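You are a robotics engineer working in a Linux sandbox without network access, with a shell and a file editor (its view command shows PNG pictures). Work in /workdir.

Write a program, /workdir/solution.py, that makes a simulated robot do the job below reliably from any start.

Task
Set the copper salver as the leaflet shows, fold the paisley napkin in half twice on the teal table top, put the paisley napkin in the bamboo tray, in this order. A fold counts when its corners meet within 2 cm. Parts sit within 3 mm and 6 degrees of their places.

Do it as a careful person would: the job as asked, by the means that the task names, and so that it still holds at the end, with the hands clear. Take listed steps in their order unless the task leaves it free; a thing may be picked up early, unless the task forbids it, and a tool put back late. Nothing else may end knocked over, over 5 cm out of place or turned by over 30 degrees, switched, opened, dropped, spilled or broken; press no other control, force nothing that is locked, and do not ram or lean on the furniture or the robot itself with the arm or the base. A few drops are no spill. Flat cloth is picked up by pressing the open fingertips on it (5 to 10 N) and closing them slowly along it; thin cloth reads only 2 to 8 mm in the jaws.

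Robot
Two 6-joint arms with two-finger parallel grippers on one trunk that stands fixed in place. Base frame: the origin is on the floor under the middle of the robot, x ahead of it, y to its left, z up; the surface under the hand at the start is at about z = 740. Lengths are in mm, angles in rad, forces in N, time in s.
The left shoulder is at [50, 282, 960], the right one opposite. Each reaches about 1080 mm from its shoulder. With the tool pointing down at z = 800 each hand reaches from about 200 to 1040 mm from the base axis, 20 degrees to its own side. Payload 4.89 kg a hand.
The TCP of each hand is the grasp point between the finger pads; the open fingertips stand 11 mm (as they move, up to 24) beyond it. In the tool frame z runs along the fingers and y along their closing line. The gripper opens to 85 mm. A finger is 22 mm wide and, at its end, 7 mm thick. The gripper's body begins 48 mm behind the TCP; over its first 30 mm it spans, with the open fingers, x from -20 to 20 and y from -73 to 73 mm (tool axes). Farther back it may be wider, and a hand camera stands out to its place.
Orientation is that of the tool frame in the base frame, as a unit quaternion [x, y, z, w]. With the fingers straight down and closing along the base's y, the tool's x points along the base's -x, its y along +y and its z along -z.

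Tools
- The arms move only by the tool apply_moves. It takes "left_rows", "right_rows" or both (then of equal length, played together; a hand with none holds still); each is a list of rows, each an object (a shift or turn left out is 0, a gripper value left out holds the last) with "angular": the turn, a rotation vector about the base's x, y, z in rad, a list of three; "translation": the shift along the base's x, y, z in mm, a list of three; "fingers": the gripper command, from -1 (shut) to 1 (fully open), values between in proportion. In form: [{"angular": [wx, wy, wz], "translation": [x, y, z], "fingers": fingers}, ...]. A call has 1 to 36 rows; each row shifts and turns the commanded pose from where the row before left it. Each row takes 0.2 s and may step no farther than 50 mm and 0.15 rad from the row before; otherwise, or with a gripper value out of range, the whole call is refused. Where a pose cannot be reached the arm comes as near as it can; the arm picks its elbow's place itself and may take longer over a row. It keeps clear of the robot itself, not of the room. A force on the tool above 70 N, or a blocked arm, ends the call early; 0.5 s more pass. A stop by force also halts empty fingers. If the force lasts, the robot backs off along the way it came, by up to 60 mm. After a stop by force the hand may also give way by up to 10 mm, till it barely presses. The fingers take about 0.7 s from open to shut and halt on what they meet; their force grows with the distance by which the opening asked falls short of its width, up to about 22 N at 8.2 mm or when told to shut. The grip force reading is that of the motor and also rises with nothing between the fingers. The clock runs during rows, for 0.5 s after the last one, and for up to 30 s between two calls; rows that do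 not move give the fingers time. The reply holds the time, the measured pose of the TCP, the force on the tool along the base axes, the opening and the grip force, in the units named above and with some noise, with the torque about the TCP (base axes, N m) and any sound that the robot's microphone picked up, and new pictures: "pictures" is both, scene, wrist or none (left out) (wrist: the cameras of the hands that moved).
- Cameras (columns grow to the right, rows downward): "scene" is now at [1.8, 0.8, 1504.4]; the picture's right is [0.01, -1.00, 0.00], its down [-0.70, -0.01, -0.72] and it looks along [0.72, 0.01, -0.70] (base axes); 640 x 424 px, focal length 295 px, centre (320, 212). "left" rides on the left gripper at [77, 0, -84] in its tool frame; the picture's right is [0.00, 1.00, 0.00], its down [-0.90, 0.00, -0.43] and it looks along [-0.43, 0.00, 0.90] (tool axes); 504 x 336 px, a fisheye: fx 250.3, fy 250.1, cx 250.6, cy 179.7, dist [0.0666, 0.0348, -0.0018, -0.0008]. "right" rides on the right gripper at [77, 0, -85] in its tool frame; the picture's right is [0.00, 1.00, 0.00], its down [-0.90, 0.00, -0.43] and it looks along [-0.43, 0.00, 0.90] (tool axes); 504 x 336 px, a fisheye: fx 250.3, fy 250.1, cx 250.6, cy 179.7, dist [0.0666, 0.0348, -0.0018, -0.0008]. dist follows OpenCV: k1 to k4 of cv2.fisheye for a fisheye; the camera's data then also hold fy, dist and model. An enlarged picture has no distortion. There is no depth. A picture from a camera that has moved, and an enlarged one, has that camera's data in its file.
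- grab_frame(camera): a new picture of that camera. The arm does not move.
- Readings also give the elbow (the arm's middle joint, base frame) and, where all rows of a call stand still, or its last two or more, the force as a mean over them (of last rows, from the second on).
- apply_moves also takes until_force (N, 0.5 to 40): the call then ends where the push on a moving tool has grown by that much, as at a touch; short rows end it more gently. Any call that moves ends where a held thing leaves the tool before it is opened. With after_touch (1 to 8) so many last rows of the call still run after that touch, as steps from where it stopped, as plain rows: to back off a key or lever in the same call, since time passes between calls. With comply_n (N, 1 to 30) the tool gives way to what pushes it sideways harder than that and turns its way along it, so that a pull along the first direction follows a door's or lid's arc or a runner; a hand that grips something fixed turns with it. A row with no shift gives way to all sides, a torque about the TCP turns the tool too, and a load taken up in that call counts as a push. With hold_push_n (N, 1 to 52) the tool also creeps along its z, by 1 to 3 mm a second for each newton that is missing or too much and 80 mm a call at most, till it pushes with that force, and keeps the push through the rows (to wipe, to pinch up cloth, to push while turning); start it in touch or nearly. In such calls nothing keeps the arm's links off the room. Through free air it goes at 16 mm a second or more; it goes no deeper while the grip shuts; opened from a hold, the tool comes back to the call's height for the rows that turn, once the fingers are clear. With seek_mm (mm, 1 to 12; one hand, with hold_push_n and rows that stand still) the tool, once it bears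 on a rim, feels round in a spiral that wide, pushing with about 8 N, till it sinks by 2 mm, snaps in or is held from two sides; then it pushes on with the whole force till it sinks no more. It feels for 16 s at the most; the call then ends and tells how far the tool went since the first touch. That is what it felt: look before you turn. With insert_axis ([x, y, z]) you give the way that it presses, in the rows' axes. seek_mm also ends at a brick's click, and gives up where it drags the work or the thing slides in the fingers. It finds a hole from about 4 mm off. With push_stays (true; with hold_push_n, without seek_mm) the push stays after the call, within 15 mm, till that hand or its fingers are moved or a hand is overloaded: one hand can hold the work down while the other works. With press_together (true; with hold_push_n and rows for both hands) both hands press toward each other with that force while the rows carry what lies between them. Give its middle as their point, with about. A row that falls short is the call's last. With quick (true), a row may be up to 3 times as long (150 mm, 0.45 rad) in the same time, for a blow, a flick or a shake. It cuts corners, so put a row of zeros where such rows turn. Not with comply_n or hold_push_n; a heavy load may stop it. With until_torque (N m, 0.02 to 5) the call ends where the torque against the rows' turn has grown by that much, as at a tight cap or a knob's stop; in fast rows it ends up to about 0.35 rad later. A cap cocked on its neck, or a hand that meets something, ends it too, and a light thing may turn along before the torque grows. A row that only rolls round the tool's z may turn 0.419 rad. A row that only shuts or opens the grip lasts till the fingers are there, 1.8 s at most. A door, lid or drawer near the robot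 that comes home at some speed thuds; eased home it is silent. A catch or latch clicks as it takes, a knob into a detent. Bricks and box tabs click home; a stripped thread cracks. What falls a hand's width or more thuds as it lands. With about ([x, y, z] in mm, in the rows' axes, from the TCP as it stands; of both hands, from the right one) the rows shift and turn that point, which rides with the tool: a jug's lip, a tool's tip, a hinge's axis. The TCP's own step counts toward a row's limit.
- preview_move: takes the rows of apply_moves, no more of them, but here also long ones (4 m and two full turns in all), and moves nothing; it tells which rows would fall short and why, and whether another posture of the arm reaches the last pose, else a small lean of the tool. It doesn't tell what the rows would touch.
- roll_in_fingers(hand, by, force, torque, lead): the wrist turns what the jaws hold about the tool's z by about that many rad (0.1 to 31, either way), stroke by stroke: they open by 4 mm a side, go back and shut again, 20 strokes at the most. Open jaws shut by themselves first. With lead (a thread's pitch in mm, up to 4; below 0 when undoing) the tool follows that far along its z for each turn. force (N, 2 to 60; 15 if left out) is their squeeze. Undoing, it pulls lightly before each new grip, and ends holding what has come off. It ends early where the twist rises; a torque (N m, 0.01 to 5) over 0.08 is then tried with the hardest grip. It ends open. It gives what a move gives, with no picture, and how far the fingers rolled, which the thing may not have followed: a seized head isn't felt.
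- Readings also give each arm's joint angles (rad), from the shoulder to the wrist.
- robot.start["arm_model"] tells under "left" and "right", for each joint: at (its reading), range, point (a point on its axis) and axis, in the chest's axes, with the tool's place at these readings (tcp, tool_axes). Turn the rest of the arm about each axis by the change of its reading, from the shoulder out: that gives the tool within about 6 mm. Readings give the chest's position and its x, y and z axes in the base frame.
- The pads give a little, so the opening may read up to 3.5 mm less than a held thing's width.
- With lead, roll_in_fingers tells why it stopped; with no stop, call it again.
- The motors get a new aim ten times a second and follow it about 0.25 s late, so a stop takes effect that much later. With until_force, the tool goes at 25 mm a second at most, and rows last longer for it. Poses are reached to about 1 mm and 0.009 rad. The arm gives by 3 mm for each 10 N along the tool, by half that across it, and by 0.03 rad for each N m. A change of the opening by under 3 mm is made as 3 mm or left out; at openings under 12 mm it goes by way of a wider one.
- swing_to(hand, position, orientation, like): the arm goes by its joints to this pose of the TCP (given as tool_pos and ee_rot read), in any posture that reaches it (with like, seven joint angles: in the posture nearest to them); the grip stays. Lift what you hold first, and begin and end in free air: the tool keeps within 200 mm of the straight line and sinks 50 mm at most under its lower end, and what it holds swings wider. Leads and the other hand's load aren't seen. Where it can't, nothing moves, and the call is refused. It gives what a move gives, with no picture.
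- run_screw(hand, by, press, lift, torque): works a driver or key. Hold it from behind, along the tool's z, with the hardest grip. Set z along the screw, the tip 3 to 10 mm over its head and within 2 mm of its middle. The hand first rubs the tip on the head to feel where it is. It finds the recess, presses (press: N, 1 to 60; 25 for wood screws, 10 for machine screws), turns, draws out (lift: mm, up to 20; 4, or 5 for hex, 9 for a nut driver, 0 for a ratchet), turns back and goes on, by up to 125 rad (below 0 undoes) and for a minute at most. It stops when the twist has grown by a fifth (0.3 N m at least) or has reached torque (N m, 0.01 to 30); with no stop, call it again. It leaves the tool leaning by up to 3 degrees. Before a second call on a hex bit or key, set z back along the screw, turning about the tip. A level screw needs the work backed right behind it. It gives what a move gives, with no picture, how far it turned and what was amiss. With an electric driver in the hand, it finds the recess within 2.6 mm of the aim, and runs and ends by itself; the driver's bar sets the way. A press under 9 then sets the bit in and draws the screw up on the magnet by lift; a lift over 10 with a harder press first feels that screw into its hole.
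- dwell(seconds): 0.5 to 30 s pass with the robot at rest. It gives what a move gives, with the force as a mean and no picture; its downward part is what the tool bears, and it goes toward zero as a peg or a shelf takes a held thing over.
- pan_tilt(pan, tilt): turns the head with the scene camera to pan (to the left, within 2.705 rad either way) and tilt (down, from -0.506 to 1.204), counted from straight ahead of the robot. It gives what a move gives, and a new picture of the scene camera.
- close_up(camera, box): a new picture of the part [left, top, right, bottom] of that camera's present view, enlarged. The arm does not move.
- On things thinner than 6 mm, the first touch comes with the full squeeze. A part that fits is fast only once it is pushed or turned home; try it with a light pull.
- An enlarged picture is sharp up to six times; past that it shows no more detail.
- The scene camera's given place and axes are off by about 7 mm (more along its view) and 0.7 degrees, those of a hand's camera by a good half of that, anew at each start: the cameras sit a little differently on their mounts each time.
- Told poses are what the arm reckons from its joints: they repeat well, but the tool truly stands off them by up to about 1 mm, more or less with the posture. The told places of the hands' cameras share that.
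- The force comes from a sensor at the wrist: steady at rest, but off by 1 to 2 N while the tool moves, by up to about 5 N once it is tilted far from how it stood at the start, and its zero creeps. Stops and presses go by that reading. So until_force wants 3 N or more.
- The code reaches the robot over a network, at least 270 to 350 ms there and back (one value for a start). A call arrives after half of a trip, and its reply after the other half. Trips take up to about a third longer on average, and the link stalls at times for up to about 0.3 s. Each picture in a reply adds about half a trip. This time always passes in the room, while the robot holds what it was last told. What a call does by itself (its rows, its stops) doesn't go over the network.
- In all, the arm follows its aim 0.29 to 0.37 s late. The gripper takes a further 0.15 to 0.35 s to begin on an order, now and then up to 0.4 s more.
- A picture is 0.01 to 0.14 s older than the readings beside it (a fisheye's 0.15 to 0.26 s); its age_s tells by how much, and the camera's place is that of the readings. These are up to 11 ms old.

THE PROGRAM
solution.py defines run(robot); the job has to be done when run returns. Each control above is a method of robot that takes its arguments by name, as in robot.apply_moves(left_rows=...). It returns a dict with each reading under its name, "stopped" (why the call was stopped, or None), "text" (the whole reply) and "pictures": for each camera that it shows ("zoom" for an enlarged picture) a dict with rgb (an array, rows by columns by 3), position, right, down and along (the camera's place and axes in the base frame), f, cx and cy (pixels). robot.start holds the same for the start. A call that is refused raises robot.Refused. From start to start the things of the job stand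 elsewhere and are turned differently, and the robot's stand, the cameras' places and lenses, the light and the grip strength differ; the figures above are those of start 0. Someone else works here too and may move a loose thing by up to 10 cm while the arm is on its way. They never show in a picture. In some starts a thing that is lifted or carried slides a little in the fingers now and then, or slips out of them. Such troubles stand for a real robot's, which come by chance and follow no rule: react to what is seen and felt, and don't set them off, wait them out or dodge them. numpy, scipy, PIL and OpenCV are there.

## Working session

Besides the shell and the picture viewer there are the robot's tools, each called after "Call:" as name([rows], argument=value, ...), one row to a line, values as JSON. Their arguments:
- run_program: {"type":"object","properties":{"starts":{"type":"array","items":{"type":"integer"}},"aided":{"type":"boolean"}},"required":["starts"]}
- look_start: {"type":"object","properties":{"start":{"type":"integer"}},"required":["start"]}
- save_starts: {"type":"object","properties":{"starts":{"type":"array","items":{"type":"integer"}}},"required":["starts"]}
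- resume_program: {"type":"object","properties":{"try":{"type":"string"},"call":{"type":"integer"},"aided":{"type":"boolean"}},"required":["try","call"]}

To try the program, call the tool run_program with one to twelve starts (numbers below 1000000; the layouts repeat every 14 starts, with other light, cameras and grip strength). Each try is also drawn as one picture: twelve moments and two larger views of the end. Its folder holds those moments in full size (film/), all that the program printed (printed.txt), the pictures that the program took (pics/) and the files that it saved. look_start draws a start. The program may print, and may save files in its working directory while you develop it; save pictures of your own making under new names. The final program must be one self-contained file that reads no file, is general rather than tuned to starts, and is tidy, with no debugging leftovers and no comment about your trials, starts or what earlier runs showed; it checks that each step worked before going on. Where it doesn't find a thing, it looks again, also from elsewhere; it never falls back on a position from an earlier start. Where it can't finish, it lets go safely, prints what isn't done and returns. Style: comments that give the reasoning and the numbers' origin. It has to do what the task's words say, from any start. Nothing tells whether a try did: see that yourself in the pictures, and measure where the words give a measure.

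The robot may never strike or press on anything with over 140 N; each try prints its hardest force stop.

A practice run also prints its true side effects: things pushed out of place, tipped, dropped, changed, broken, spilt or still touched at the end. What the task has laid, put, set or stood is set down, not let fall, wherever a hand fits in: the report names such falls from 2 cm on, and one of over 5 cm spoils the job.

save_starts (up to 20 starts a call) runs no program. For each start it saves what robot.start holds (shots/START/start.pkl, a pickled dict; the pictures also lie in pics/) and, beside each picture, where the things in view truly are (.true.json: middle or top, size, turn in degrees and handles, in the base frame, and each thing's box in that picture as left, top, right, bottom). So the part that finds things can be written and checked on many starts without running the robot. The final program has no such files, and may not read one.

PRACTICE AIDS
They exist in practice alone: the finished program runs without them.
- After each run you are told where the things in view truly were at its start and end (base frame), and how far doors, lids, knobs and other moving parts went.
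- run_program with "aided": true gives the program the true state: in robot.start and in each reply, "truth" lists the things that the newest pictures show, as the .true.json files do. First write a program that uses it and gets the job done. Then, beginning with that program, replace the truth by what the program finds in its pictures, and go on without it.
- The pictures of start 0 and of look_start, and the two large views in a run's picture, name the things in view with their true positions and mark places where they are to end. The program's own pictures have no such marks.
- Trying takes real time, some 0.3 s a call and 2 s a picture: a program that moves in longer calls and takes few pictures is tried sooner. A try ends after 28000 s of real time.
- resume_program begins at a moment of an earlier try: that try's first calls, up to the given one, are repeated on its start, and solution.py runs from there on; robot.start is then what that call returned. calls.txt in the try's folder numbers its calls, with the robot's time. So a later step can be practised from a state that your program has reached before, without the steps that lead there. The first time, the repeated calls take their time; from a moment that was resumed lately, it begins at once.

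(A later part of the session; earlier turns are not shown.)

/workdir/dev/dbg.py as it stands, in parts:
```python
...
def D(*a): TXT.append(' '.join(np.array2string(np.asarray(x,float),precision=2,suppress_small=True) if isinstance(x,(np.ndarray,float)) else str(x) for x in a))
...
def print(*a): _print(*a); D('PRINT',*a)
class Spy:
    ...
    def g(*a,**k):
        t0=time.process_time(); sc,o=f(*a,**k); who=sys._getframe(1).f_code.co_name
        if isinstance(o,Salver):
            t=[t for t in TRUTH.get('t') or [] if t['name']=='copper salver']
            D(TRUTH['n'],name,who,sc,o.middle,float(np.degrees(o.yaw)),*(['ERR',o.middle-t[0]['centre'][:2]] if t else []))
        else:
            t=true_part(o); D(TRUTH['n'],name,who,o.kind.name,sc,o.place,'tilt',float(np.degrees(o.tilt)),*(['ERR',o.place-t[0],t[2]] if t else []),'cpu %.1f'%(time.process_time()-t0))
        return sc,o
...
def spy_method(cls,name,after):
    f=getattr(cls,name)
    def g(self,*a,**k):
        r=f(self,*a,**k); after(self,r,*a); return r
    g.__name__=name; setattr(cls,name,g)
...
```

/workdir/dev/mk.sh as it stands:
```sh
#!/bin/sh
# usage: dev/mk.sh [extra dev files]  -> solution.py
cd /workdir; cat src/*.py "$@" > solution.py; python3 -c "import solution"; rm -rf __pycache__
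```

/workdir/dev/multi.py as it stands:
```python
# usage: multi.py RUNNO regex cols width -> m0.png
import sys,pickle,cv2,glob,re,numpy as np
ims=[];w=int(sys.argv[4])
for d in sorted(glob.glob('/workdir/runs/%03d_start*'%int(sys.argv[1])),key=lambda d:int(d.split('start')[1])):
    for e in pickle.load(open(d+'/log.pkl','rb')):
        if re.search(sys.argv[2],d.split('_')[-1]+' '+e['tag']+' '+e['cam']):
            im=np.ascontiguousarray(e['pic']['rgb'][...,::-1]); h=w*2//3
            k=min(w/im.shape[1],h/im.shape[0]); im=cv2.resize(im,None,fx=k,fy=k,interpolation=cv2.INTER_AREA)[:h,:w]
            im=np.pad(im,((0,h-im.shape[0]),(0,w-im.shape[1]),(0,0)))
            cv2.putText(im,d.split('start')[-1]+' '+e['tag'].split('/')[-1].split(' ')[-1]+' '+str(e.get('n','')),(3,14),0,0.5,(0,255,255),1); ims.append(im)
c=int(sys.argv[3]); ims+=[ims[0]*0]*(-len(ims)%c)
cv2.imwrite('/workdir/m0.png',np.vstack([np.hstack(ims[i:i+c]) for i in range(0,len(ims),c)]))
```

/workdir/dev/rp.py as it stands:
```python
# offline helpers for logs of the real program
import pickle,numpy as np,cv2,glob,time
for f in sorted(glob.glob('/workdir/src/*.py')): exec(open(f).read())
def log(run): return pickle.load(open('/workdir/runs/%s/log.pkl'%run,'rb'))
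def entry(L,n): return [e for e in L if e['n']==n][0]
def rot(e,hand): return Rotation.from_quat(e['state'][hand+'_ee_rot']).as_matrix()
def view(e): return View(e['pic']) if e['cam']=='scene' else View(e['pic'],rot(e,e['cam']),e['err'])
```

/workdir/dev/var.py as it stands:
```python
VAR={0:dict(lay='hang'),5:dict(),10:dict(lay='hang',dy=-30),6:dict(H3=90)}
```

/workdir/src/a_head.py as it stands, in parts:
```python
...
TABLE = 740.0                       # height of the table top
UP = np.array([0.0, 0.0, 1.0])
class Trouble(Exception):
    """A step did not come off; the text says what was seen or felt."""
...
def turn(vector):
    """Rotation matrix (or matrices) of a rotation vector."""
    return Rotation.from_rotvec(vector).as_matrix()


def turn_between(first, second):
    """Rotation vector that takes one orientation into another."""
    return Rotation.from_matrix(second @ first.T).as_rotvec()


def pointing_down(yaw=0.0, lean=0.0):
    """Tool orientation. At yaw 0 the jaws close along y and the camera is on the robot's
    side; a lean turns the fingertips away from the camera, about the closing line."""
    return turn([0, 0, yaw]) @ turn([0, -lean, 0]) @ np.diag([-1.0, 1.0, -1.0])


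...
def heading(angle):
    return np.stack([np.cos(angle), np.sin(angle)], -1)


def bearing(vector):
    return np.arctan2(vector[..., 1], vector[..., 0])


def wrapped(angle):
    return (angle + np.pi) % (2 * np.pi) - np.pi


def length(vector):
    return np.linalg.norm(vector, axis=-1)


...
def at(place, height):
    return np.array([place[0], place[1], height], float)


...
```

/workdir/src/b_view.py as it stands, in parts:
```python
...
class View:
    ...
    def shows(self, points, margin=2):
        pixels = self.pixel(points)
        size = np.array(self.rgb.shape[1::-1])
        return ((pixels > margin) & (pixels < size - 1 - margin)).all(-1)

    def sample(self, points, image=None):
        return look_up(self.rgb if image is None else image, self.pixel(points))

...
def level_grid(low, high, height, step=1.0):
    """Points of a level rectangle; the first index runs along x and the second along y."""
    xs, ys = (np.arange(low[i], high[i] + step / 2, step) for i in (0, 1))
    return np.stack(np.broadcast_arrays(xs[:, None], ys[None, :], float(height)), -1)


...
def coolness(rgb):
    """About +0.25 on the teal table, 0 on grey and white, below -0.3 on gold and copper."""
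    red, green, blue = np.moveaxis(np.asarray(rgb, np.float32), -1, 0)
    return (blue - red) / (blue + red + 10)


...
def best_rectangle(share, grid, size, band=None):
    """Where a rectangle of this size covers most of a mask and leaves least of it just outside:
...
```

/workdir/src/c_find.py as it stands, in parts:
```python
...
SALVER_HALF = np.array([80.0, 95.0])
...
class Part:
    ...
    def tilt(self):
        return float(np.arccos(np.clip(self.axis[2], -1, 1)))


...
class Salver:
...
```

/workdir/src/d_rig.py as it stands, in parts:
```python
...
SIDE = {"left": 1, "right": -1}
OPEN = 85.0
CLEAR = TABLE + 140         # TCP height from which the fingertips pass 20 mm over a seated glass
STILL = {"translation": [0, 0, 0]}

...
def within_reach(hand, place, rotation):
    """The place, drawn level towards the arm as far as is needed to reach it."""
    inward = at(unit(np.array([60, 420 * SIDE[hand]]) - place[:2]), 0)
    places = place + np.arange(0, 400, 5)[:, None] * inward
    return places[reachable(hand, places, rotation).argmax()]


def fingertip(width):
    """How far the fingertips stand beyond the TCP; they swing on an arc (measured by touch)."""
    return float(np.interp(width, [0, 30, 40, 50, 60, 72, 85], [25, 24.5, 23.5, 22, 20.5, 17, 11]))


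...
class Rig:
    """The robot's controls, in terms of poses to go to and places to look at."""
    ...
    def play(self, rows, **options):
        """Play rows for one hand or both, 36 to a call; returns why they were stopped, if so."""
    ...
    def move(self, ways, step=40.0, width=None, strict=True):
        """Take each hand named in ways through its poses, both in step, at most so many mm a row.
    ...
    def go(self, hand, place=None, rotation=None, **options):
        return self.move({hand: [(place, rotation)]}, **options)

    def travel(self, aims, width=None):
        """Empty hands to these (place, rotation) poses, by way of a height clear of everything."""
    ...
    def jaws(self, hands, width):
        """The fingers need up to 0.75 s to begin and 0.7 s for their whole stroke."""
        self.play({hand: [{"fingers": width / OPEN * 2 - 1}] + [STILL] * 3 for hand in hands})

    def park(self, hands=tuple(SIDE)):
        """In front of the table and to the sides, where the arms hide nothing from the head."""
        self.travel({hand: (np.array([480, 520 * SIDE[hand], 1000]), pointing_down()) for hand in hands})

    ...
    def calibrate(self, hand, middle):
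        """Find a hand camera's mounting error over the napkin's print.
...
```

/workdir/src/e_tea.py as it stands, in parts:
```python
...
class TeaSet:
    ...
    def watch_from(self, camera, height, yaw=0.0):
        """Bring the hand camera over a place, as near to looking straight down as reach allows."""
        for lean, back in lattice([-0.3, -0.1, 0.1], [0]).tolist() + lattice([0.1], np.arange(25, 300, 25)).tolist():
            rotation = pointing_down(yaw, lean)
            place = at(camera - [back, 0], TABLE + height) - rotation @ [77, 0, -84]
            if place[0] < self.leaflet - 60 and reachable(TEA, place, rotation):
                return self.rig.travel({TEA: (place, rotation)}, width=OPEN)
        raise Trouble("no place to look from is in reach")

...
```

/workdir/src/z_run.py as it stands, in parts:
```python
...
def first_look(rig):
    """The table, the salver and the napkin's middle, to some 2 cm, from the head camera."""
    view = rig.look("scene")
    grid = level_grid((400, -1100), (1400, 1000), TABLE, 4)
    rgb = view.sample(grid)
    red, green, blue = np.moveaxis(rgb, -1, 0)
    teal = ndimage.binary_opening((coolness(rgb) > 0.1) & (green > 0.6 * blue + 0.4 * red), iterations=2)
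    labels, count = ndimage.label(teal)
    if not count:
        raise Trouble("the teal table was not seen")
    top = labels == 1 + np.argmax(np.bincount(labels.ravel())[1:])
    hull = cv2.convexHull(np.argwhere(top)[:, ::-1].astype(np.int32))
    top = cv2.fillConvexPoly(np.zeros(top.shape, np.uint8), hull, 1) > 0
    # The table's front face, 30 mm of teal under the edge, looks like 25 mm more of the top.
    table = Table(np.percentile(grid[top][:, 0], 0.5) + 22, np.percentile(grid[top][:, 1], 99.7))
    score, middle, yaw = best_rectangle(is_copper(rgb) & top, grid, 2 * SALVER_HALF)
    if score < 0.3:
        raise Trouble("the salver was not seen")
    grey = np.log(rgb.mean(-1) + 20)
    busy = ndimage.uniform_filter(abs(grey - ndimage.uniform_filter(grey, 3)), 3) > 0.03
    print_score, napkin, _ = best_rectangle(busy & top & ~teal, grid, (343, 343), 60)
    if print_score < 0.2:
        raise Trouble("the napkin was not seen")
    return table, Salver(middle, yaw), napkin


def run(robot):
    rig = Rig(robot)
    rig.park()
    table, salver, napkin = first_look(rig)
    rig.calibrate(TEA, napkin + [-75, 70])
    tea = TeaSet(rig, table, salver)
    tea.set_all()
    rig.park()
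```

```bash
cd /workdir; cat > src/f_cloth.py <<'E'


# ---------------------------------------------------------------- the napkin: what it looks like

FLAT, HALF = 342.0, 168.0       # the napkin's side, and what a fold with its round crease leaves of it
TRAY, TRAY_RIM, TRAY_FLOOR = 245.0, 28.0, 5.0       # its side, and its heights over the table
CORNERS = np.array([[-1, 1], [-1, -1], [1, -1], [1, 1]])    # near left, near right, far right, far left


def rectangle(middle, size, yaw=0.0):
    return middle + (CORNERS * np.array(size) / 2) @ level_turn(yaw).T


def extent(corners):
    """A four-cornered outline's length from near to far, and its width."""
    return length(CORNERS.T @ corners) / 2


def facing(corners):
    """Its yaw, as the mean over all four sides; the napkin is not cut quite square."""
    ahead, left = CORNERS.T @ corners
    return float(bearing(ahead + [left[1], -left[0]]))


def redness(rgb):
    """About -0.25 on the teal table, 0 on cream and on the floor, over 0.3 on the red print."""
    red, green, _ = np.moveaxis(np.asarray(rgb, np.float32), -1, 0)
    return (red - green) / (red + green + 10)


def is_teal(rgb):
    """Teal has as much green in it as blue; the napkin's blue has far less."""
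    red, green, blue = np.moveaxis(rgb, -1, 0)
    return (coolness(rgb) > 0.1) & (green > 0.6 * blue + 0.4 * red)


def is_blue(rgb):
    return (coolness(rgb) > 0.15) & (rgb[..., 2] > 1.2 * rgb[..., 1])


def is_bamboo(rgb):
    red, green, blue = np.moveaxis(rgb, -1, 0)
    return (blue < 0.72 * green) & (green > 0.68 * red)


def cloth_points(view, grid, brink):
    """The points of a 1 mm grid that the napkin covers; it alone has blue on it.

    On the table it is whatever is light and less than half as green as the teal. The floor
    is as pale as the napkin, so past the brink only its red stripe, 5 mm inside the hem, counts.
    """
    rgb = view.sample(grid)
    on_table = grid[..., 0] > brink + 3
    teal = is_teal(rgb) & on_table
    if not teal.any():
        return np.zeros((0, 2))
    lit = rgb.max(-1) > 0.55 * np.median(rgb[teal][:, 1])       # unlike the black fingers
    blue = is_blue(rgb) & lit & on_table
    pale = (redness(rgb) > 0.45 * np.median(redness(rgb[teal]))) & lit & on_table & ~is_bamboo(rgb)
    stripe = ndimage.binary_opening((redness(rgb) > 0.2) & lit & ~on_table)
    hem = ndimage.binary_dilation(stripe, np.ones((3, 3)), 5)
    labels, _ = ndimage.label(ndimage.binary_opening(ndimage.binary_closing(blue | pale | hem), iterations=2))
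    votes = np.bincount(labels[blue & (labels > 0)], minlength=2)
    return grid[labels == votes.argmax()][:, :2] if votes.max() > 150 else np.zeros((0, 2))


def outermost(points, direction):
    return points[np.argsort(points @ direction)[-3:]].mean(0)


def outline_of(points, like):
    """The four corners of a patch, in the order that fits an earlier outline best."""
    yaw = np.radians(cv2.minAreaRect(points.astype(np.float32))[2])
    corners = np.array([outermost(points, way) for way in CORNERS @ level_turn(yaw).T])
    orders = [np.roll(corners, count, 0) for count in range(4)]
    return min(orders, key=lambda one: abs(extent(one) - extent(like)).sum()
               + 60 * abs(wrapped(facing(one) - facing(like))))


# ---------------------------------------------------------------- the napkin: handling it

CLOTH = "right"             # the hand on the tray's side
OVERHANG = 35.0             # the cloth is stiff enough to stand out so far; it droops by 10 mm
GAP = 12.0                  # between the fingertips and the table's brink as they take the overhang
TILT = np.radians(60)       # of the tool from the vertical as they do; more is out of the wrist's range
INSET = [16.0, 22.0]
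SLACK = [13.5, 6.5]
SPLAY = 0.0
FOLLOW = [0.5, 1.0]
APART = 132.0
TAUT = 0.0


def tip_pose(side, tip, tilt, yaw=0.0):
    """The pose that has the shut fingertips at a place, pointing down and ahead by the tilt.
    The jaws close over and under the cloth, and the camera is out of the way to that side."""
    rotation = turn([0, 0, yaw]) @ turn([0, -tilt, 0]) @ pointing_down(-SIDE[side] * np.pi / 2)
    return tip - fingertip(0) * rotation[:, 2], rotation


class Napkin:
    """Folds the napkin and lays it in the tray.

    A pinch from above leaves a ruck that spoils a fold. So an edge is slid a little over the
    table's brink, taken by its faces, and laid over like a page; the napkin stays on the table.
    """

    def __init__(self, rig, table, salver, middle, tray):
        self.rig, self.brink, self.salver = rig, table.near, salver
        self.corners = rectangle(middle, (FLAT, FLAT))      # its outline as last seen
        self.tray = rectangle(tray, (TRAY, TRAY))

    # -- where things are

    def view_over(self, corners, spare=35):
        """A picture from above. With the camera to the right, the view is wide along x, and
        free of the fingers from 10 degrees right of the vertical to 38 degrees left of it."""
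        low, high = corners.min(0) - spare, corners.max(0) + spare
        height = max(260, (high[1] - low[1]) / 0.95)
        rotation = pointing_down(np.pi / 2)
        place = at(low + [100, 0.17 * height], TABLE + height) - rotation @ CAMERA
        self.rig.travel({CLOTH: (within_reach(CLOTH, place, rotation), rotation), "left": parked("left")}, width=OPEN)
        return self.rig.look(CLOTH)

    def measure_brink(self):
        """The x of the table's near edge, from straight above, where its front face is hidden."""
        middle = np.array([self.brink, self.corners[:, 1].mean()])
        view = self.view_over(rectangle(middle, (110, 110)))
        grid = level_grid(middle - [70, 60], middle + [70, 170], TABLE, 0.5)
        teal = ndimage.binary_opening(is_teal(view.sample(grid)), iterations=3)
        edge = grid[teal.argmax(0), 0, 0][teal.any(0)]
        if len(edge) < 100 or np.median(abs(edge - np.median(edge))) > 2:
            raise Trouble("the table's edge was not seen")
        self.brink = float(np.median(edge))

    def measure_tray(self):
        for spare in (35, 35, 100, 35):
            view = self.view_over(self.tray, spare)
            before = self.tray.mean(0)
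            grid = level_grid(before - 300, before + 300, TABLE + TRAY_RIM, 3)
            score, middle, yaw = best_rectangle(is_bamboo(view.sample(grid)), grid, (TRAY, TRAY), 25)
            if score > 0.3:
                self.tray = rectangle(middle, (TRAY, TRAY), yaw)
            if score > 0.6 and length(middle - before) < 30:
                return
        raise Trouble("the tray was not found")

    def measure(self, expected):
        """Find the napkin's outline, which should be about of the expected size and place."""
        self.corners = expected
        for spare in (35, 35, 110, 35):
            view = self.view_over(self.corners, spare)
            before = self.corners.mean(0)
            reach = extent(expected).max() / 2 + 140
            points = cloth_points(view, level_grid(np.maximum(before - reach, [self.brink - 80, -np.inf]),
                                                   before + reach, TABLE + 2), self.brink)
            if len(points):
                self.corners = outline_of(points, expected)
                if length(self.corners.mean(0) - before) < 25 and abs(extent(self.corners) - extent(expected)).max() < 30:
                    return view
        raise Trouble("the napkin was not found in the shape that it should have")

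    def far_corners(self, expected):
        """While the hands hold the near edge up, each camera sees the far corner on its side."""
        found = {}
        for hand, corner in expected.items():
            points = cloth_points(self.rig.look(hand), level_grid(corner - 60, corner + 60, TABLE + 2), self.brink)
            found[hand] = outermost(points, [1, SIDE[hand]]) if len(points) else corner
        return found

    # -- doing

    def drag(self, aim):
        """Slide the napkin under pressing fingertips to where its outline is aim.

        It clings to itself more than to the table, so folded layers go together under one open
        hand. Spread out it would wrinkle; then both hands draw it by its near corners.
        """
        rig, corners = self.rig, self.corners
        yaw, middle = facing(corners), corners.mean(0)
        swing, way = wrapped(facing(aim) - yaw), aim.mean(0) - middle
        if extent(corners).min() > FLAT - 60:
            width, push = 0, 6
            spots = {hand: (corner + level_turn(yaw) @ [OVERHANG + 15, -25 * SIDE[hand]], yaw - SIDE[hand] * np.pi / 2)
                     for hand, corner in zip(SIDE, corners)}
        else:
            width, push, spots = OPEN, 8, {CLOTH: (middle, -swing / 2)}
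        floor = TABLE + (TRAY_FLOOR if self.is_in_tray(middle) else 0)
        aims = {hand: (at(spot, floor + fingertip(width) + 8), pointing_down(own)) for hand, (spot, own) in spots.items()}
        rig.travel(aims, width=width)
        shares = np.linspace(0, 1, 3 + int(max(length(way) / 8, abs(swing) / 0.07)))
        rows = {}
        for hand, (spot, _) in spots.items():
            track = [share * way + level_turn(share * swing) @ (spot - middle) for share in shares]
            rows[hand] = [{"translation": [*step, 0], "angular": [0, 0, swing * shares[1]]}
                          for step in np.diff(track, axis=0).tolist()] + [STILL]
        problem = rig.play({hand: [STILL] * 5 for hand in spots}, hold_push_n=push) or rig.play(rows, hold_push_n=push)
        rig.move({hand: [(rig.place(hand) + 45 * UP, None)] for hand in spots}, step=15, strict=False)
        if problem:
            raise Trouble(problem)

    def is_in_tray(self, places):
        return abs((places - self.tray.mean(0)) @ level_turn(facing(self.tray))).max() < TRAY / 2 - 5

    def slide(self, overhang, y):
        """Square the napkin to the table, with its near edge so far past the brink."""
        for _ in range(6):
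            corners = (self.corners - self.corners.mean(0)) @ level_turn(facing(self.corners))
            aim = corners + [self.brink - overhang - corners[:2, 0].mean(), y]
            miss = aim.mean(0) - self.corners.mean(0)
            if abs(miss[0]) < 5 and abs(miss[1]) < 12 and abs(facing(self.corners)) < 0.025:
                return
            self.drag(aim)
            self.measure(aim)
        raise Trouble("the napkin does not slide to the table's edge")

    def lane(self, wanted, right, left):
        """The y nearest to the wanted one that leaves so much room to the tray and to the salver."""
        low = self.tray[:, 1].max() + right
        high = rectangle(self.salver.middle, 2 * SALVER_HALF, self.salver.yaw)[:, 1].min() - left
        return float(np.clip(wanted, low, high)) if low < high else (low + high) / 2

    def holds(self, hands):
        """Empty jaws shut to under 0.9 mm; one layer of the cloth reads 1.5 mm or more."""
        return all(self.rig.width(hand) > 1.1 for hand in hands)

    def scoop(self, tips, width):
        """Shut the jaws over and under the overhang; tips gives each hand's camera side and place."""
        rig = self.rig
        ways = {hand: [tip_pose(side, tip + [-30, 0, 90], TILT / 2), tip_pose(side, tip - [40, 0, 0], TILT)]
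                for hand, (side, tip) in tips.items()}
        rig.travel({hand: way[0] for hand, way in ways.items()}, width=width)
        rig.move({hand: way[1:] for hand, way in ways.items()}, step=30)
        rig.move({hand: [tip_pose(side, tip, TILT)] for hand, (side, tip) in tips.items()}, step=10)
        rig.jaws(tips, 0)
        if not self.holds(tips):
            rig.jaws(tips, width)
            rig.move({hand: way[::-1] for hand, way in ways.items()}, step=15, strict=False)
            return False
        return True

    def fold(self, number):
        """Lay the overhanging near edge on the far one."""
        rig, corners = self.rig, self.corners
        held = dict(zip(SIDE, corners))
        far = dict(zip(SIDE, corners[::-1]))
        left = held["left"][1] - INSET[number]
        right = min(held["right"][1] + INSET[number], left - APART)
        tips = {hand: np.array([self.brink - GAP, y, TABLE - 1]) for hand, y in zip(SIDE, (left, right))}
        if not self.scoop({hand: (hand, tip) for hand, tip in tips.items()}, (55, 65)[number]):
            return False

        def follow(marks):
            rig.move({hand: [tip_pose(hand, place + [0, TAUT * number * SIDE[hand], 0], share * TILT) for place, share in marks(hand)] for hand in SIDE},
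                     step=15, strict=False)

        follow(lambda hand: [(tips[hand] + [x, 0, z], share)
                             for x, z, share in ((-10, 25, 0.85), (-28, 70, 0.6), (-47, 125, 0.45), (23, 150, 0.3))])
        skew = np.mean([far[hand][1] - held[hand][1] for hand in SIDE])
        far = {hand: corner - [104, 0] for hand, corner in far.items()}
        done = 0
        for stage in (((130, 135, 0.15), (70, 100, 0), (20, 45, 0)), ((0, 10, 0),)):
            far = self.far_corners(far)
            aside = np.mean([far[hand][1] - held[hand][1] for hand in SIDE]) if number == 0 else far["left"][1] - held["left"][1]
            aside -= (1 - FOLLOW[number]) * skew
            ends = {hand: np.array([far[hand][0] - (tips[hand][0] - held[hand][0]) - SLACK[number], tips[hand][1], TABLE]) for hand in SIDE}
            follow(lambda hand: [(ends[hand] + [-back, aside * (1 - back / 160), z], share) for back, z, share in stage])
        self.held_to_end = self.holds(SIDE)
        rig.jaws(SIDE, 50)
        rig.move({hand: [(rig.place(hand) + 60 * UP, None)] for hand in SIDE}, step=15, strict=False)
        self.measure(np.array([far["left"] - [HALF, 0], far["right"] - [HALF, 0], far["right"], far["left"]]))
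        return True

    def lay_in_tray(self):
        rig, corners = self.rig, self.corners
        tip = np.array([self.brink - GAP, corners[:2, 1].mean(), TABLE - 1])
        if not self.scoop({CLOTH: ("left", tip)}, 75):
            return False
        yaw = facing(self.tray) + np.pi / 2
        end = self.tray.mean(0) - 62 * heading(yaw)
        marks = [(tip + [-10, 0, 25], 0.9, 0), (tip + [10, 0, 110], 0.7, 0.1)]
        marks += [(at(end + back * heading(yaw), TABLE + z), share, yaw)
                  for back, z, share in ((230, 110, 0.5), (150, 80, 0.5), (40, 69, 0.3), (0, 19, 0))]
        rig.move({CLOTH: [tip_pose("left", place, share * TILT, own) for place, share, own in marks]}, step=15, strict=False)
        rig.jaws([CLOTH], 45)
        rig.go(CLOTH, rig.place(CLOTH) + 80 * UP, step=15, strict=False)
        self.measure(rectangle(self.tray.mean(0), extent(corners), yaw))
        return True

    def do_all(self):
        self.measure_brink()
        self.measure_tray()
        self.measure(self.corners)
        room = FLAT / 2 + 45
        self.slide(OVERHANG, self.lane(self.corners[:, 1].mean(), room, room))
        self.fold(0)
        self.corners = np.roll(self.corners, 1, 0)
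        y = self.lane(self.corners[:, 1].mean(), room, room)
        aim = (self.corners - self.corners.mean(0)) @ level_turn(facing(self.corners)) + [self.brink + FLAT / 2 - 10, y]
        self.drag(aim)
        self.measure(aim)
        self.slide(OVERHANG, self.lane(np.clip(y, -120, -20), HALF / 2 + 100, HALF / 2 + 100))
        self.fold(1)
        self.measure_tray()
        self.slide(OVERHANG, self.lane(self.corners[:, 1].mean(), HALF / 2 + 130, HALF / 2 + 30))
        self.lay_in_tray()
E
python3 - <<'E'
import re
p='/workdir/src/a_head.py'; s=open(p).read()
s=s.replace('''def turn_between(first''','''def level_turn(angle):
    return turn([0, 0, angle])[:2, :2]


def turn_between(first''')
open(p,'w').write(s)
for p in ('b_view','c_find','e_tea'):
    p='/workdir/src/%s.py'%p; s=open(p).read()
    s=re.sub(r'turn\(\[0, 0, ([\w.]+)\]\)\[:2, :2\]',r'level_turn(\1)',s); s=s.replace('rotation @ [77, 0, -84]','rotation @ CAMERA'); open(p,'w').write(s)
p='/workdir/src/d_rig.py'; s=open(p).read()
s=s.replace('STILL = {','CAMERA = np.array([77.0, 0.0, -84.0])       # a hand camera\'s place in the tool frame\nSTILL = {')
s=s.replace('''def fingertip(width)''','''def parked(hand):
    """In front of the table and to the side, where the arm hides nothing from the other cameras."""
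    return np.array([480.0, 520 * SIDE[hand], 1000]), pointing_down()


def fingertip(width)''')
s=s.replace('''        """In front of the table and to the sides, where the arms hide nothing from the head."""
        self.travel({hand: (np.array([480, 520 * SIDE[hand], 1000]), pointing_down()) for hand in hands})''','''        self.travel({hand: parked(hand) for hand in hands})''')
open(p,'w').write(s)
p='/workdir/src/z_run.py'; s=open(p).read()
s=s.replace('''    red, green, blue = np.moveaxis(rgb, -1, 0)
    teal = ndimage.binary_opening((coolness(rgb) > 0.1) & (green > 0.6 * blue + 0.4 * red), iterations=2)''','''    teal = ndimage.binary_opening(is_teal(rgb), iterations=2)''')
s=s.replace('''    return table, Salver(middle, yaw), napkin
''','''    tray_score, tray, _ = best_rectangle(is_bamboo(rgb) & top, grid, (TRAY, TRAY))
    if tray_score < 0.3:
        raise Trouble("the tray was not seen")
    return table, Salver(middle, yaw), napkin, tray
''')
s=s.replace('table, salver, napkin = first','table, salver, napkin, tray = first')
open(p,'w').write(s)
E
cat > /tmp/s3.py <<'E'
exec(open('/workdir/dev/rp.py').read())
import os
np.set_printoptions(precision=1,suppress=True,linewidth=200)
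for d in sorted(glob.glob('runs/020_start*')):
    L=log(os.path.basename(d)); e=L[0]
    class R: 
        def look(s,c): return view(e)
    t,s,n,tr=first_look(R()); T={t['name']:t for t in e['truth']}
    print(d, tr-T['guest basket']['top'][:2] if 'guest basket' in T else 'hidden', n-T['paisley napkin']['centre'][:2])
ims=[]
for s in (0,5,6,10):
    L=log('023_start%d'%s); edge=648 if s==10 else 598
    for e in L:
        if e['cam']=='scene' or 'pre' in e['tag']: continue
        t=[t for t in e['truth'] or [] if t['name']=='paisley napkin']
        if not t: continue
        C=np.array(t[0]['own_corners'])[:,:2]; v=view(e); h=e['cam']
        if 'top' in e['tag']: c=np.array(t[0]['centre'][:2]); g=level_grid(c-180,c+180,742)
        else:
            c=(C[3] if h=='left' else C[2]) if 'f1' in e['tag'] else (C[1]+C[2])/2-[0,168*(h=='right')]; g=level_grid(c-60,c+60,742)
        P=cloth_points(v,g,edge); im=v.sample(g).astype(np.uint8).copy(); m=np.zeros(im.shape[:2],np.uint8); I=np.round(P-g[0,0,:2]).astype(int); m[I[:,0],I[:,1]]=1
        im[(m>0)&~ndimage.binary_erosion(m)]=(0,255,0)
        if 'top' not in e['tag'] and len(P): print(s,e['tag'][-4:],h,outermost(P,[1,SIDE[h]])-c)
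        ims.append(cv2.resize(im[::-1,::-1,::-1],(240,240)))
ims+=[ims[0]*0]*(-len(ims)%6)
cv2.imwrite('m0.png',np.vstack([np.hstack(ims[i:i+6]) for i in range(0,len(ims),6)]))
E
python3 /tmp/s3.py
```

```text
Traceback (most recent call last):
  File "/tmp/s3.py", line 8, in <module>
    t,s,n,tr=first_look(R()); T={t['name']:t for t in e['truth']}
             ~~~~~~~~~~^^^^^
  File "<string>", line 34, in first_look
Trouble: the tray was not seen
```

View /workdir/m0.png

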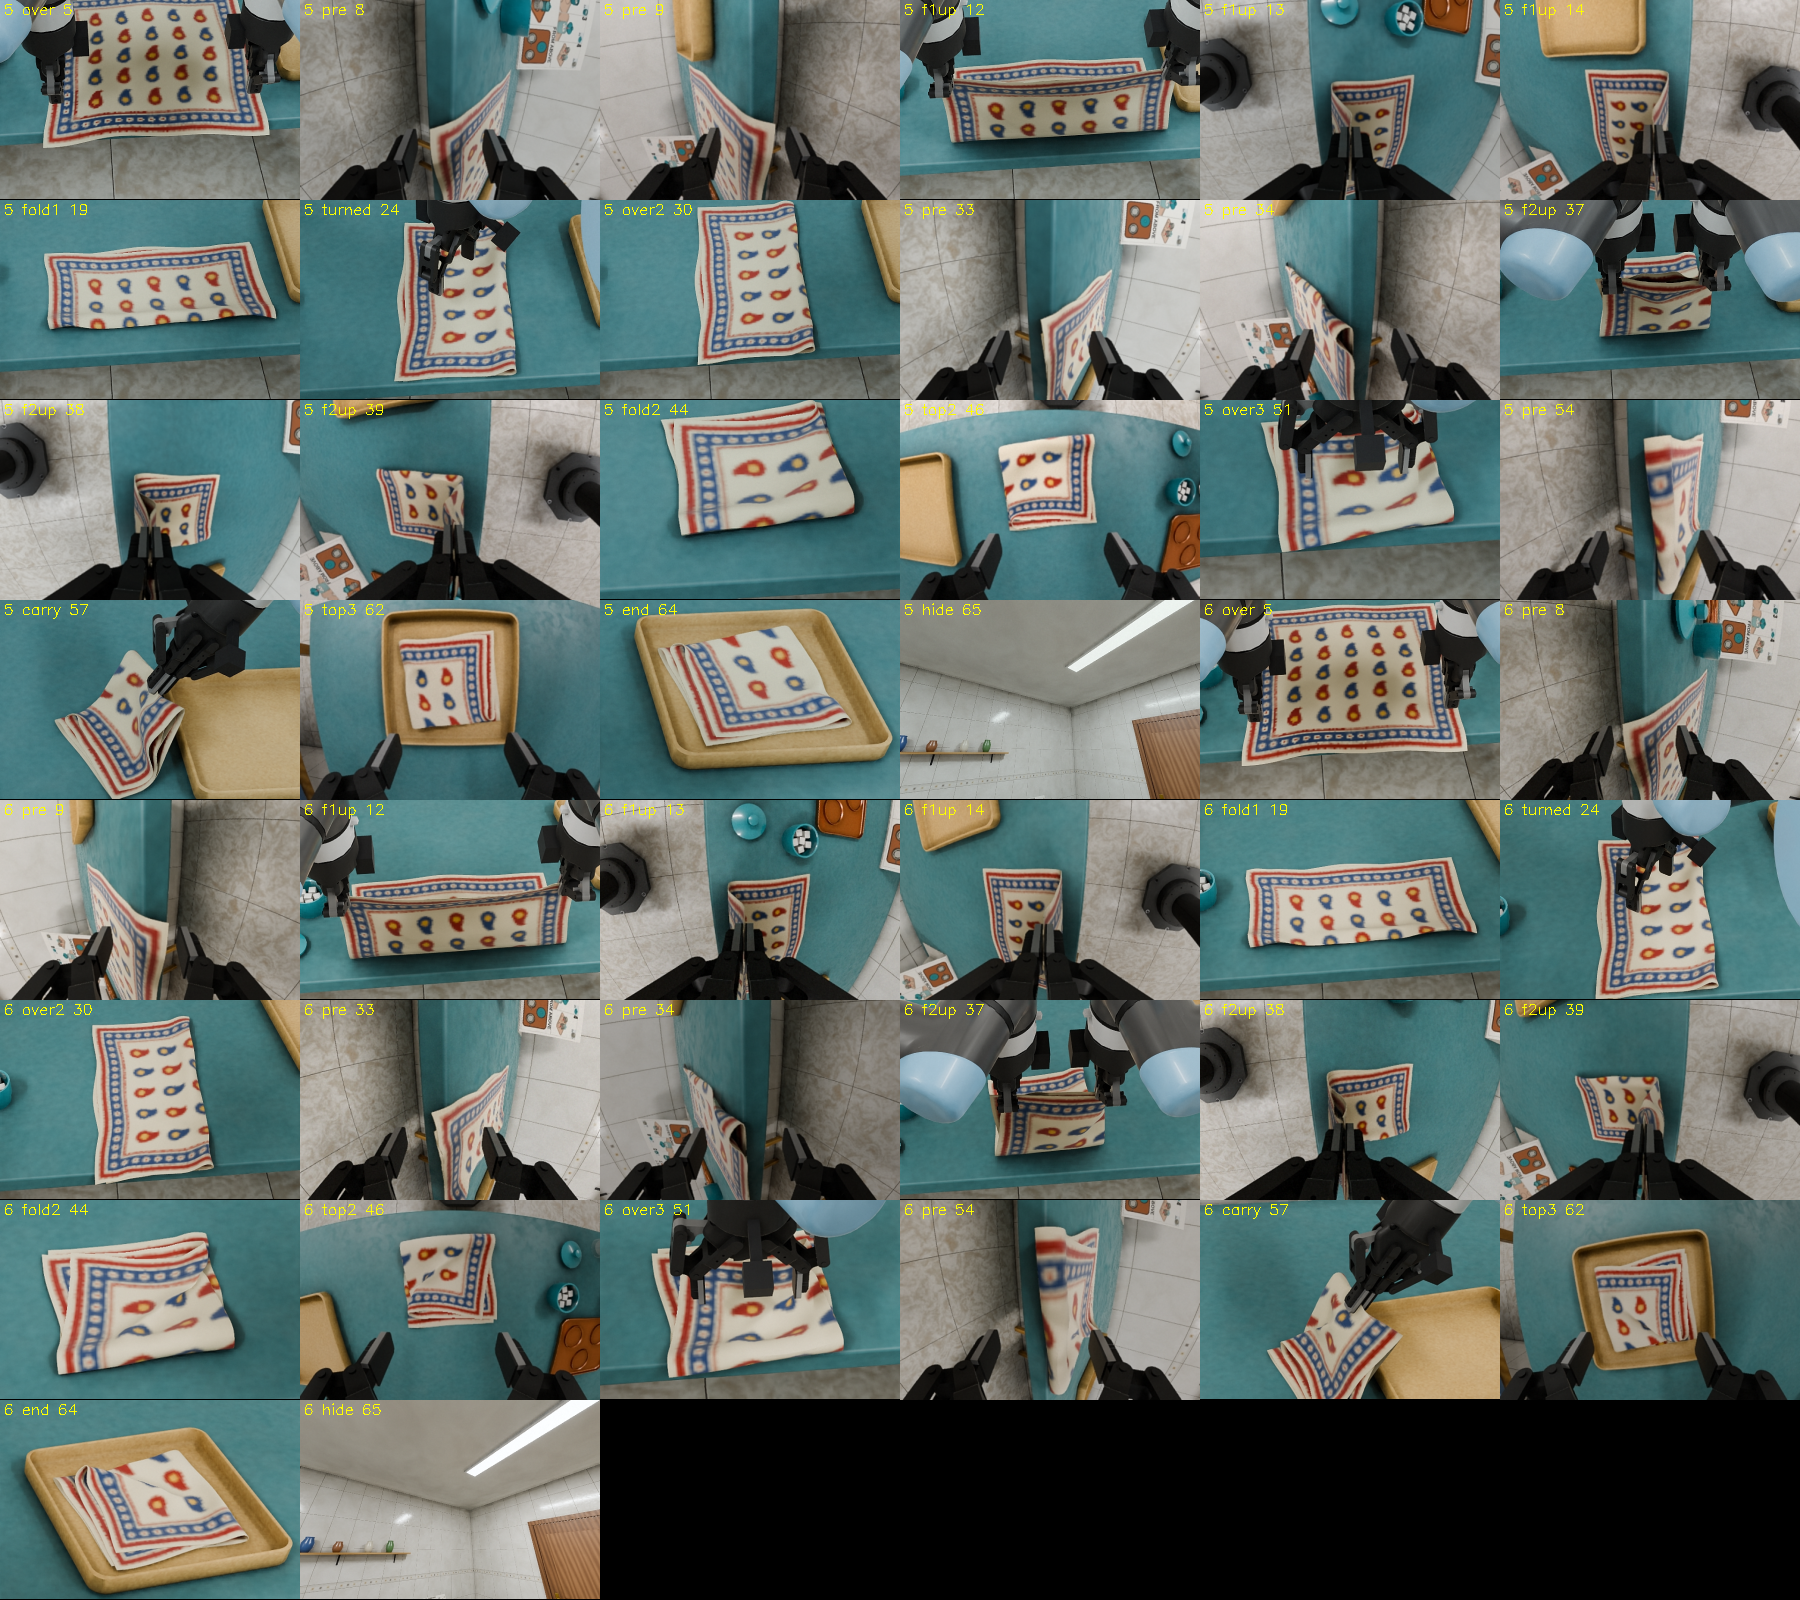

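```bash
cd /workdir; python3 dev/multi.py 20 'start(1|2|3|9|11|12) .*scene' 3 420
```

```text
(no output)
```

View /workdir/m0.png

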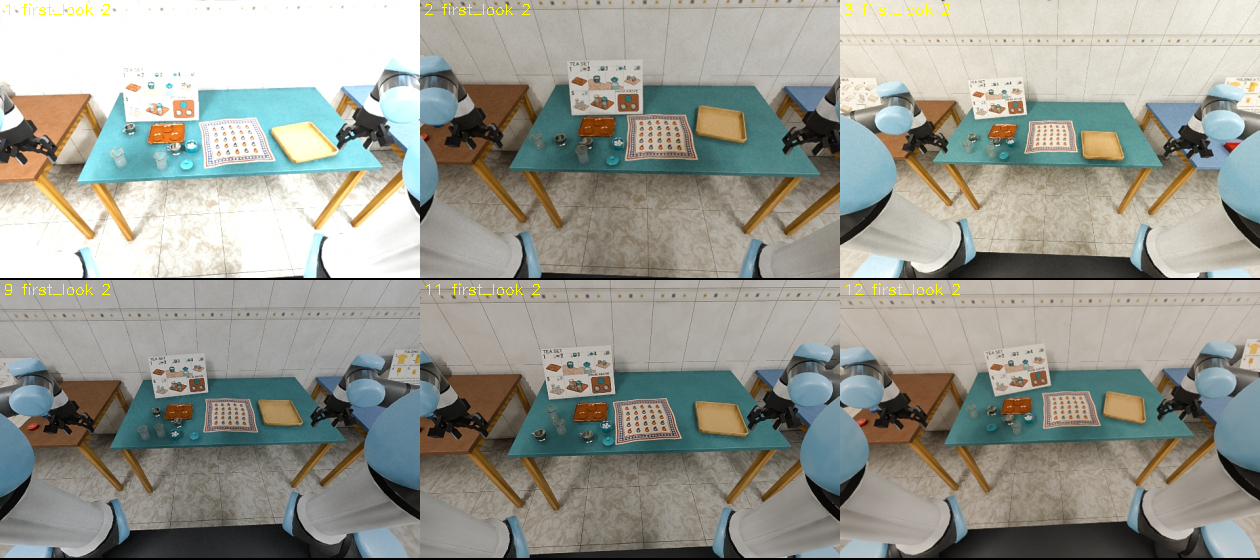

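```bash
cd /workdir; cat > /tmp/s4.py <<'E'
exec(open('/workdir/dev/rp.py').read())
import os
np.set_printoptions(precision=2,suppress=True,linewidth=200)
def yl(p): return (p[...,1]-p[...,2])/(p[...,1]+p[...,2]+10)
for d in sorted(glob.glob('runs/020_start*')+glob.glob('runs/023_start*')):
    L=log(os.path.basename(d)); out=[]
    for e in [L[0]]*('020' in d)+[e for e in L if 'top3' in e['tag'] or ('020' in d and 'calibrate' in e['tag'])][:2]:
        T={t['name']:t for t in e['truth']}; v=view(e)
        if 'guest basket' in T and (e['cam']=='scene' or 'top3' in e['tag']):
            c=np.array(T['guest basket']['top'][:2]); g=level_grid(c-110,c+110,750,4); p=v.sample(g); out+=['bam',np.median(p,(0,1)),np.percentile(yl(p),[10,50,75,90])]
        elif 'paisley napkin' in T:
            c=np.array(T['paisley napkin']['centre'][:2]); g=level_grid(c-110,c+110,741,2); p=v.sample(g)[v.shows(g)]; p=p[p.min(1)>np.percentile(p.min(1),50)]; out+=['cream',np.percentile(yl(p),[50,95])]
    print(d[5:],*out)
E
python3 /tmp/s4.py
```

```text
020_start1 bam [255. 255. 221.] [0.05 0.07 0.11 0.16] cream [0.07 0.09] cream [0.06 0.08]
020_start10 bam [181. 143.  92.] [0.18 0.21 0.23 0.26] cream [0.05 0.07] cream [0.05 0.06]
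020_start11 bam [181. 147.  98.] [0.18 0.2  0.22 0.27] cream [0.05 0.06] cream [0.04 0.06]
020_start12 bam [195. 157. 107.] [0.17 0.18 0.2  0.23] cream [0.06 0.07] cream [0.06 0.07]
020_start13 bam [199. 160. 104.] [0.19 0.2  0.23 0.29] cream [0.07 0.08] cream [0.06 0.07]
020_start2 bam [189. 153. 100.] [0.18 0.2  0.22 0.27] cream [0.07 0.09] cream [0.06 0.09]
020_start3 bam [218. 176. 111.] [0.19 0.22 0.25 0.28] cream [0.05 0.07] cream [0.05 0.05]
020_start4 bam [189. 152. 102.] [0.17 0.19 0.2  0.24] cream [0.06 0.07] cream [0.06 0.07]
020_start5 bam [172. 148. 103.] [0.15 0.17 0.2  0.23] cream [0.05 0.06] cream [0.05 0.06]
020_start6 bam [192. 160. 110.] [0.16 0.18 0.2  0.22] cream [0.05 0.07] cream [0.05 0.07]
020_start8 bam [175. 140.  95.] [0.17 0.18 0.2  0.23] cream [0.06 0.08] cream [0.06 0.07]
020_start9 bam [167. 137.  90.] [0.18 0.2  0.22 0.23] cream [0.07 0.08] cream [0.07 0.08]
023_start0 bam [178. 137.  96.] [0.03 0.17 0.22 0.28]
023_start10 bam [163. 131.  91.] [0.01 0.18 0.27 0.37]
023_start5 bam [170. 138. 107.] [-0.01  0.08  0.21  0.27]
023_start6 bam [145. 114.  83.] [0.01 0.11 0.26 0.34]
```

```bash
cd /workdir; python3 - <<'E'
p='/workdir/src/z_run.py'; s=open(p).read()
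s=s.replace("best_rectangle(is_bamboo(rgb) & top, grid, (TRAY, TRAY))","best_rectangle(top & ~teal & (grid[..., 1] < napkin[1] - FLAT / 2), grid, (TRAY, TRAY))")
open(p,'w').write(s)
p='/workdir/src/f_cloth.py'; s=open(p).read()
s=s.replace("(blue < 0.72 * green) & (green > 0.68 * red)","(blue < 0.76 * green) & (green > 0.68 * red)")
open(p,'w').write(s)
E
python3 /tmp/s3.py
```

```text
runs/020_start1 [-1.  8.] [-18.   6.]
runs/020_start10 [-5. 13.] [-4. 12.]
runs/020_start11 [ 1. 11.] [ 5. 11.]
runs/020_start12 [33. -6.] [18. -7.]
runs/020_start13 [34.  2.] [-9. 15.]
runs/020_start2 [ 73. -34.] [18.  0.]
runs/020_start3 [ 30. -18.] [-10.  -6.]
runs/020_start4 [15. -3.] [21. -3.]
runs/020_start5 [25. -9.] [34. -5.]
runs/020_start6 [-7.  7.] [-8.  2.]
runs/020_start8 [ 45. -18.] [-4. 10.]
runs/020_start9 [ 1. -3.] [ 5. -1.]
0 f1up left [-7.3  2.3]
0 f1up right [ 3.3 -1.7]
0 f2up left [-6.  2.]
5 f1up left [ 5. -4.]
5 f1up right [2. 2.]
5 f2up left [ 7. -3.]
5 f2up right [8. 4.]
6 f1up left [-7.  0.]
6 f1up right [3. 0.]
6 f2up left [-6.  1.]
6 f2up right [24.  2.]
10 f1up right [1. 0.]
10 f2up left [6. 2.]
10 f2up right [19.  3.]
```

View /workdir/m0.png

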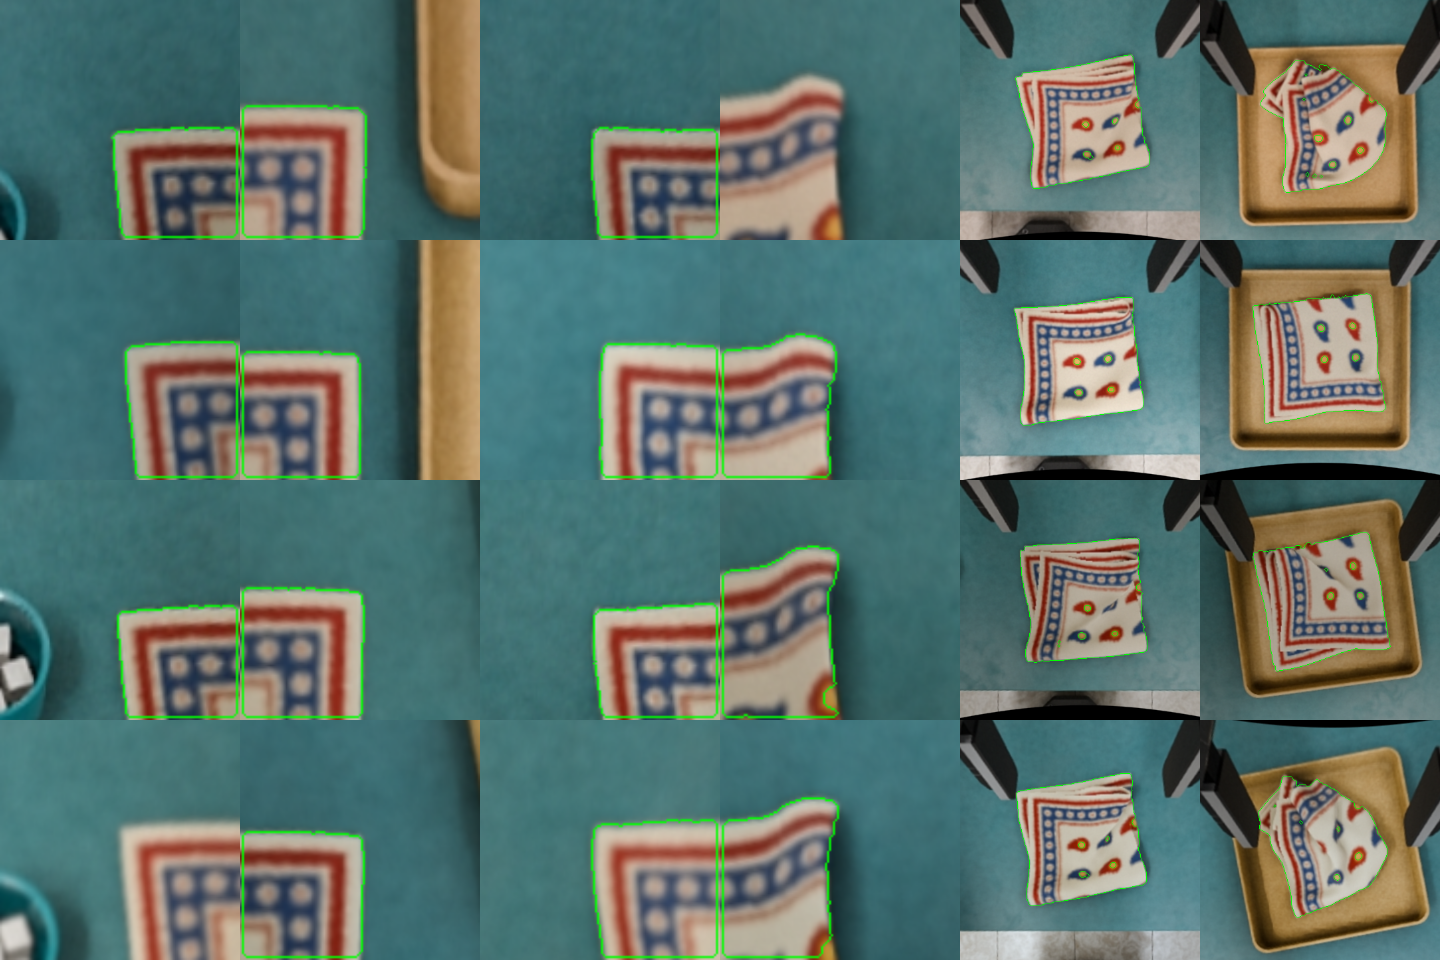

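```bash
cd /workdir; python3 - <<'E'
p='/workdir/src/f_cloth.py'; s=open(p).read()
s=s.replace('''def is_blue(rgb):
    return (coolness(rgb) > 0.15) & (rgb[..., 2] > 1.2 * rgb[..., 1])
''','''def blueness(rgb):
    """About 0.03 on the teal table, 0.15 on the blue print, -0.06 on cream and -0.2 on bamboo."""
    _, green, blue = np.moveaxis(np.asarray(rgb, np.float32), -1, 0)
    return (blue - green) / (blue + green + 10)
''')
s=s.replace('''    red, green, blue = np.moveaxis(rgb, -1, 0)
    return (blue < 0.76 * green) & (green > 0.68 * red)''','''    return (blueness(rgb) < -0.13) & (redness(rgb) < 0.18)''')
s=s.replace("blue = is_blue(rgb) & lit & on_table","blue = (blueness(rgb) > np.median(blueness(rgb[teal])) + 0.055) & lit & on_table")
s=s.replace("votes.max() > 150","votes.max() > 80")
s=s.replace("def far_corners(self, expected):","def far_corners(self, expected, number):").replace("far = self.far_corners(far)","far = self.far_corners(far, number)")
s=s.replace("level_grid(corner - 60, corner + 60, TABLE + 2), self.brink)","level_grid(corner - 60, corner + 60, TABLE + (12 if number and hand == 'right' else 2)), self.brink)")
open(p,'w').write(s)
E
python3 /tmp/s3.py | tail -16
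cat > dev/x4.py <<'E'

STARTS={545.4:0,626.3:1,693.0:2,544.4:3,674.4:4,684.9:5,595.9:6,395.5:7,631.7:8,720.2:9,683.9:10,652.7:11,576.5:12,512.9:13}
def I(x): return str(np.round(x).astype(int).tolist()).replace(' ','')
def tnap():
    for t in TRUTH.get('t') or []:
        if t['name']=='paisley napkin': return t
def _meas(s,r,*a):
    t=tnap(); o=[s.brink,0]
    D(TRUTH['n'],'seen',I(s.corners-o),*(['T',I(np.array(t['own_corners'])[:,:2]-o),'top',int(t['top_z']-740)] if t else []))
    if t and t['lies_open']<.7:
        C=np.array(t['own_corners']); D('   d03',I((C[0]-C[3])[:2]),'d12',I((C[1]-C[2])[:2]),*(['d32',I((C[3]-C[2])[:2]),'MAX %.0f'%max(length(a-c) for a in C for c in C)] if t['lies_open']<.4 else []))
spy_method(Napkin,'measure',_meas)
def _far(s,r,*a):
    t=tnap(); o=[s.brink,0]
    D(TRUTH['n'],'far',I(np.array([r[h] for h in SIDE])-o),*(['T',I(np.array(t['own_corners'])[:,:2]-o)] if t else []),'tcp',I(np.array([s.rig.place(h)[:2] for h in SIDE])-o),[s.rig.width(h) for h in SIDE])
spy_method(Napkin,'far_corners',_far)
spy_method(Napkin,'measure_brink',lambda s,r:D('brink',s.brink))
def _tray(s,r):
    t=[t for t in TRUTH.get('t') or [] if t['name']=='guest basket']
    D('tray',I(s.tray.mean(0)),*(['err',I(s.tray.mean(0)-t[0]['top'][:2]),int((np.degrees(facing(s.tray))-t[0]['yaw']+45)%90-45)] if t else []))
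spy_method(Napkin,'measure_tray',_tray)
spy_method(Napkin,'scoop',lambda s,r,t,w:D(TRUTH['n'],'scoop',r,I([x[1][1] for x in t.values()]),[s.rig.width(h) for h in t]))
def hide(rig):
    rig.robot.pan_tilt(pan=2.5,tilt=-0.4)
    rig.move({h:[(at(rig.place(h),max(950,rig.place(h)[2])),None),(np.array([250,650*SIDE[h],950]),pointing_down(SIDE[h]*1.5))] for h in SIDE},step=45,strict=False)
E
cat > dev/x4run.py <<'E'
def _run(robot):
    rig=Rig(robot); n=STARTS.get(robot.start['left_tool_pos'][0]); V=VAR.get(n,{}); D('variant',n,V); globals().update(V)
    try:
        rig.park(); table,salver,napkin,tray=first_look(rig)
        rig.calibrate('left',napkin+[-75,70]); rig.park(['left']); rig.calibrate('right',napkin+[-75,-70])
        Napkin(rig,table,salver,napkin,tray).do_all()
    except Trouble as t: print('TROUBLE',t)
    hide(rig)
E
echo "VAR={}" > dev/var.py; dev/mk.sh dev/dbg.py dev/var.py dev/x4.py dev/x4run.py
```

```text
0 f1up left [-7.3  2.3]
0 f1up right [ 3.3 -1.7]
0 f2up left [-6.  2.]
0 f2up right [18.3  0.3]
5 f1up left [ 5. -4.]
5 f1up right [2. 2.]
5 f2up left [ 7. -3.]
5 f2up right [8. 4.]
6 f1up left [-7.  0.]
6 f1up right [3. 0.]
6 f2up left [-6.  1.]
6 f2up right [24.  2.]
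10 f1up left [ 6. -1.]
10 f1up right [1. 0.]
10 f2up left [6. 2.]
10 f2up right [19.  3.]
```

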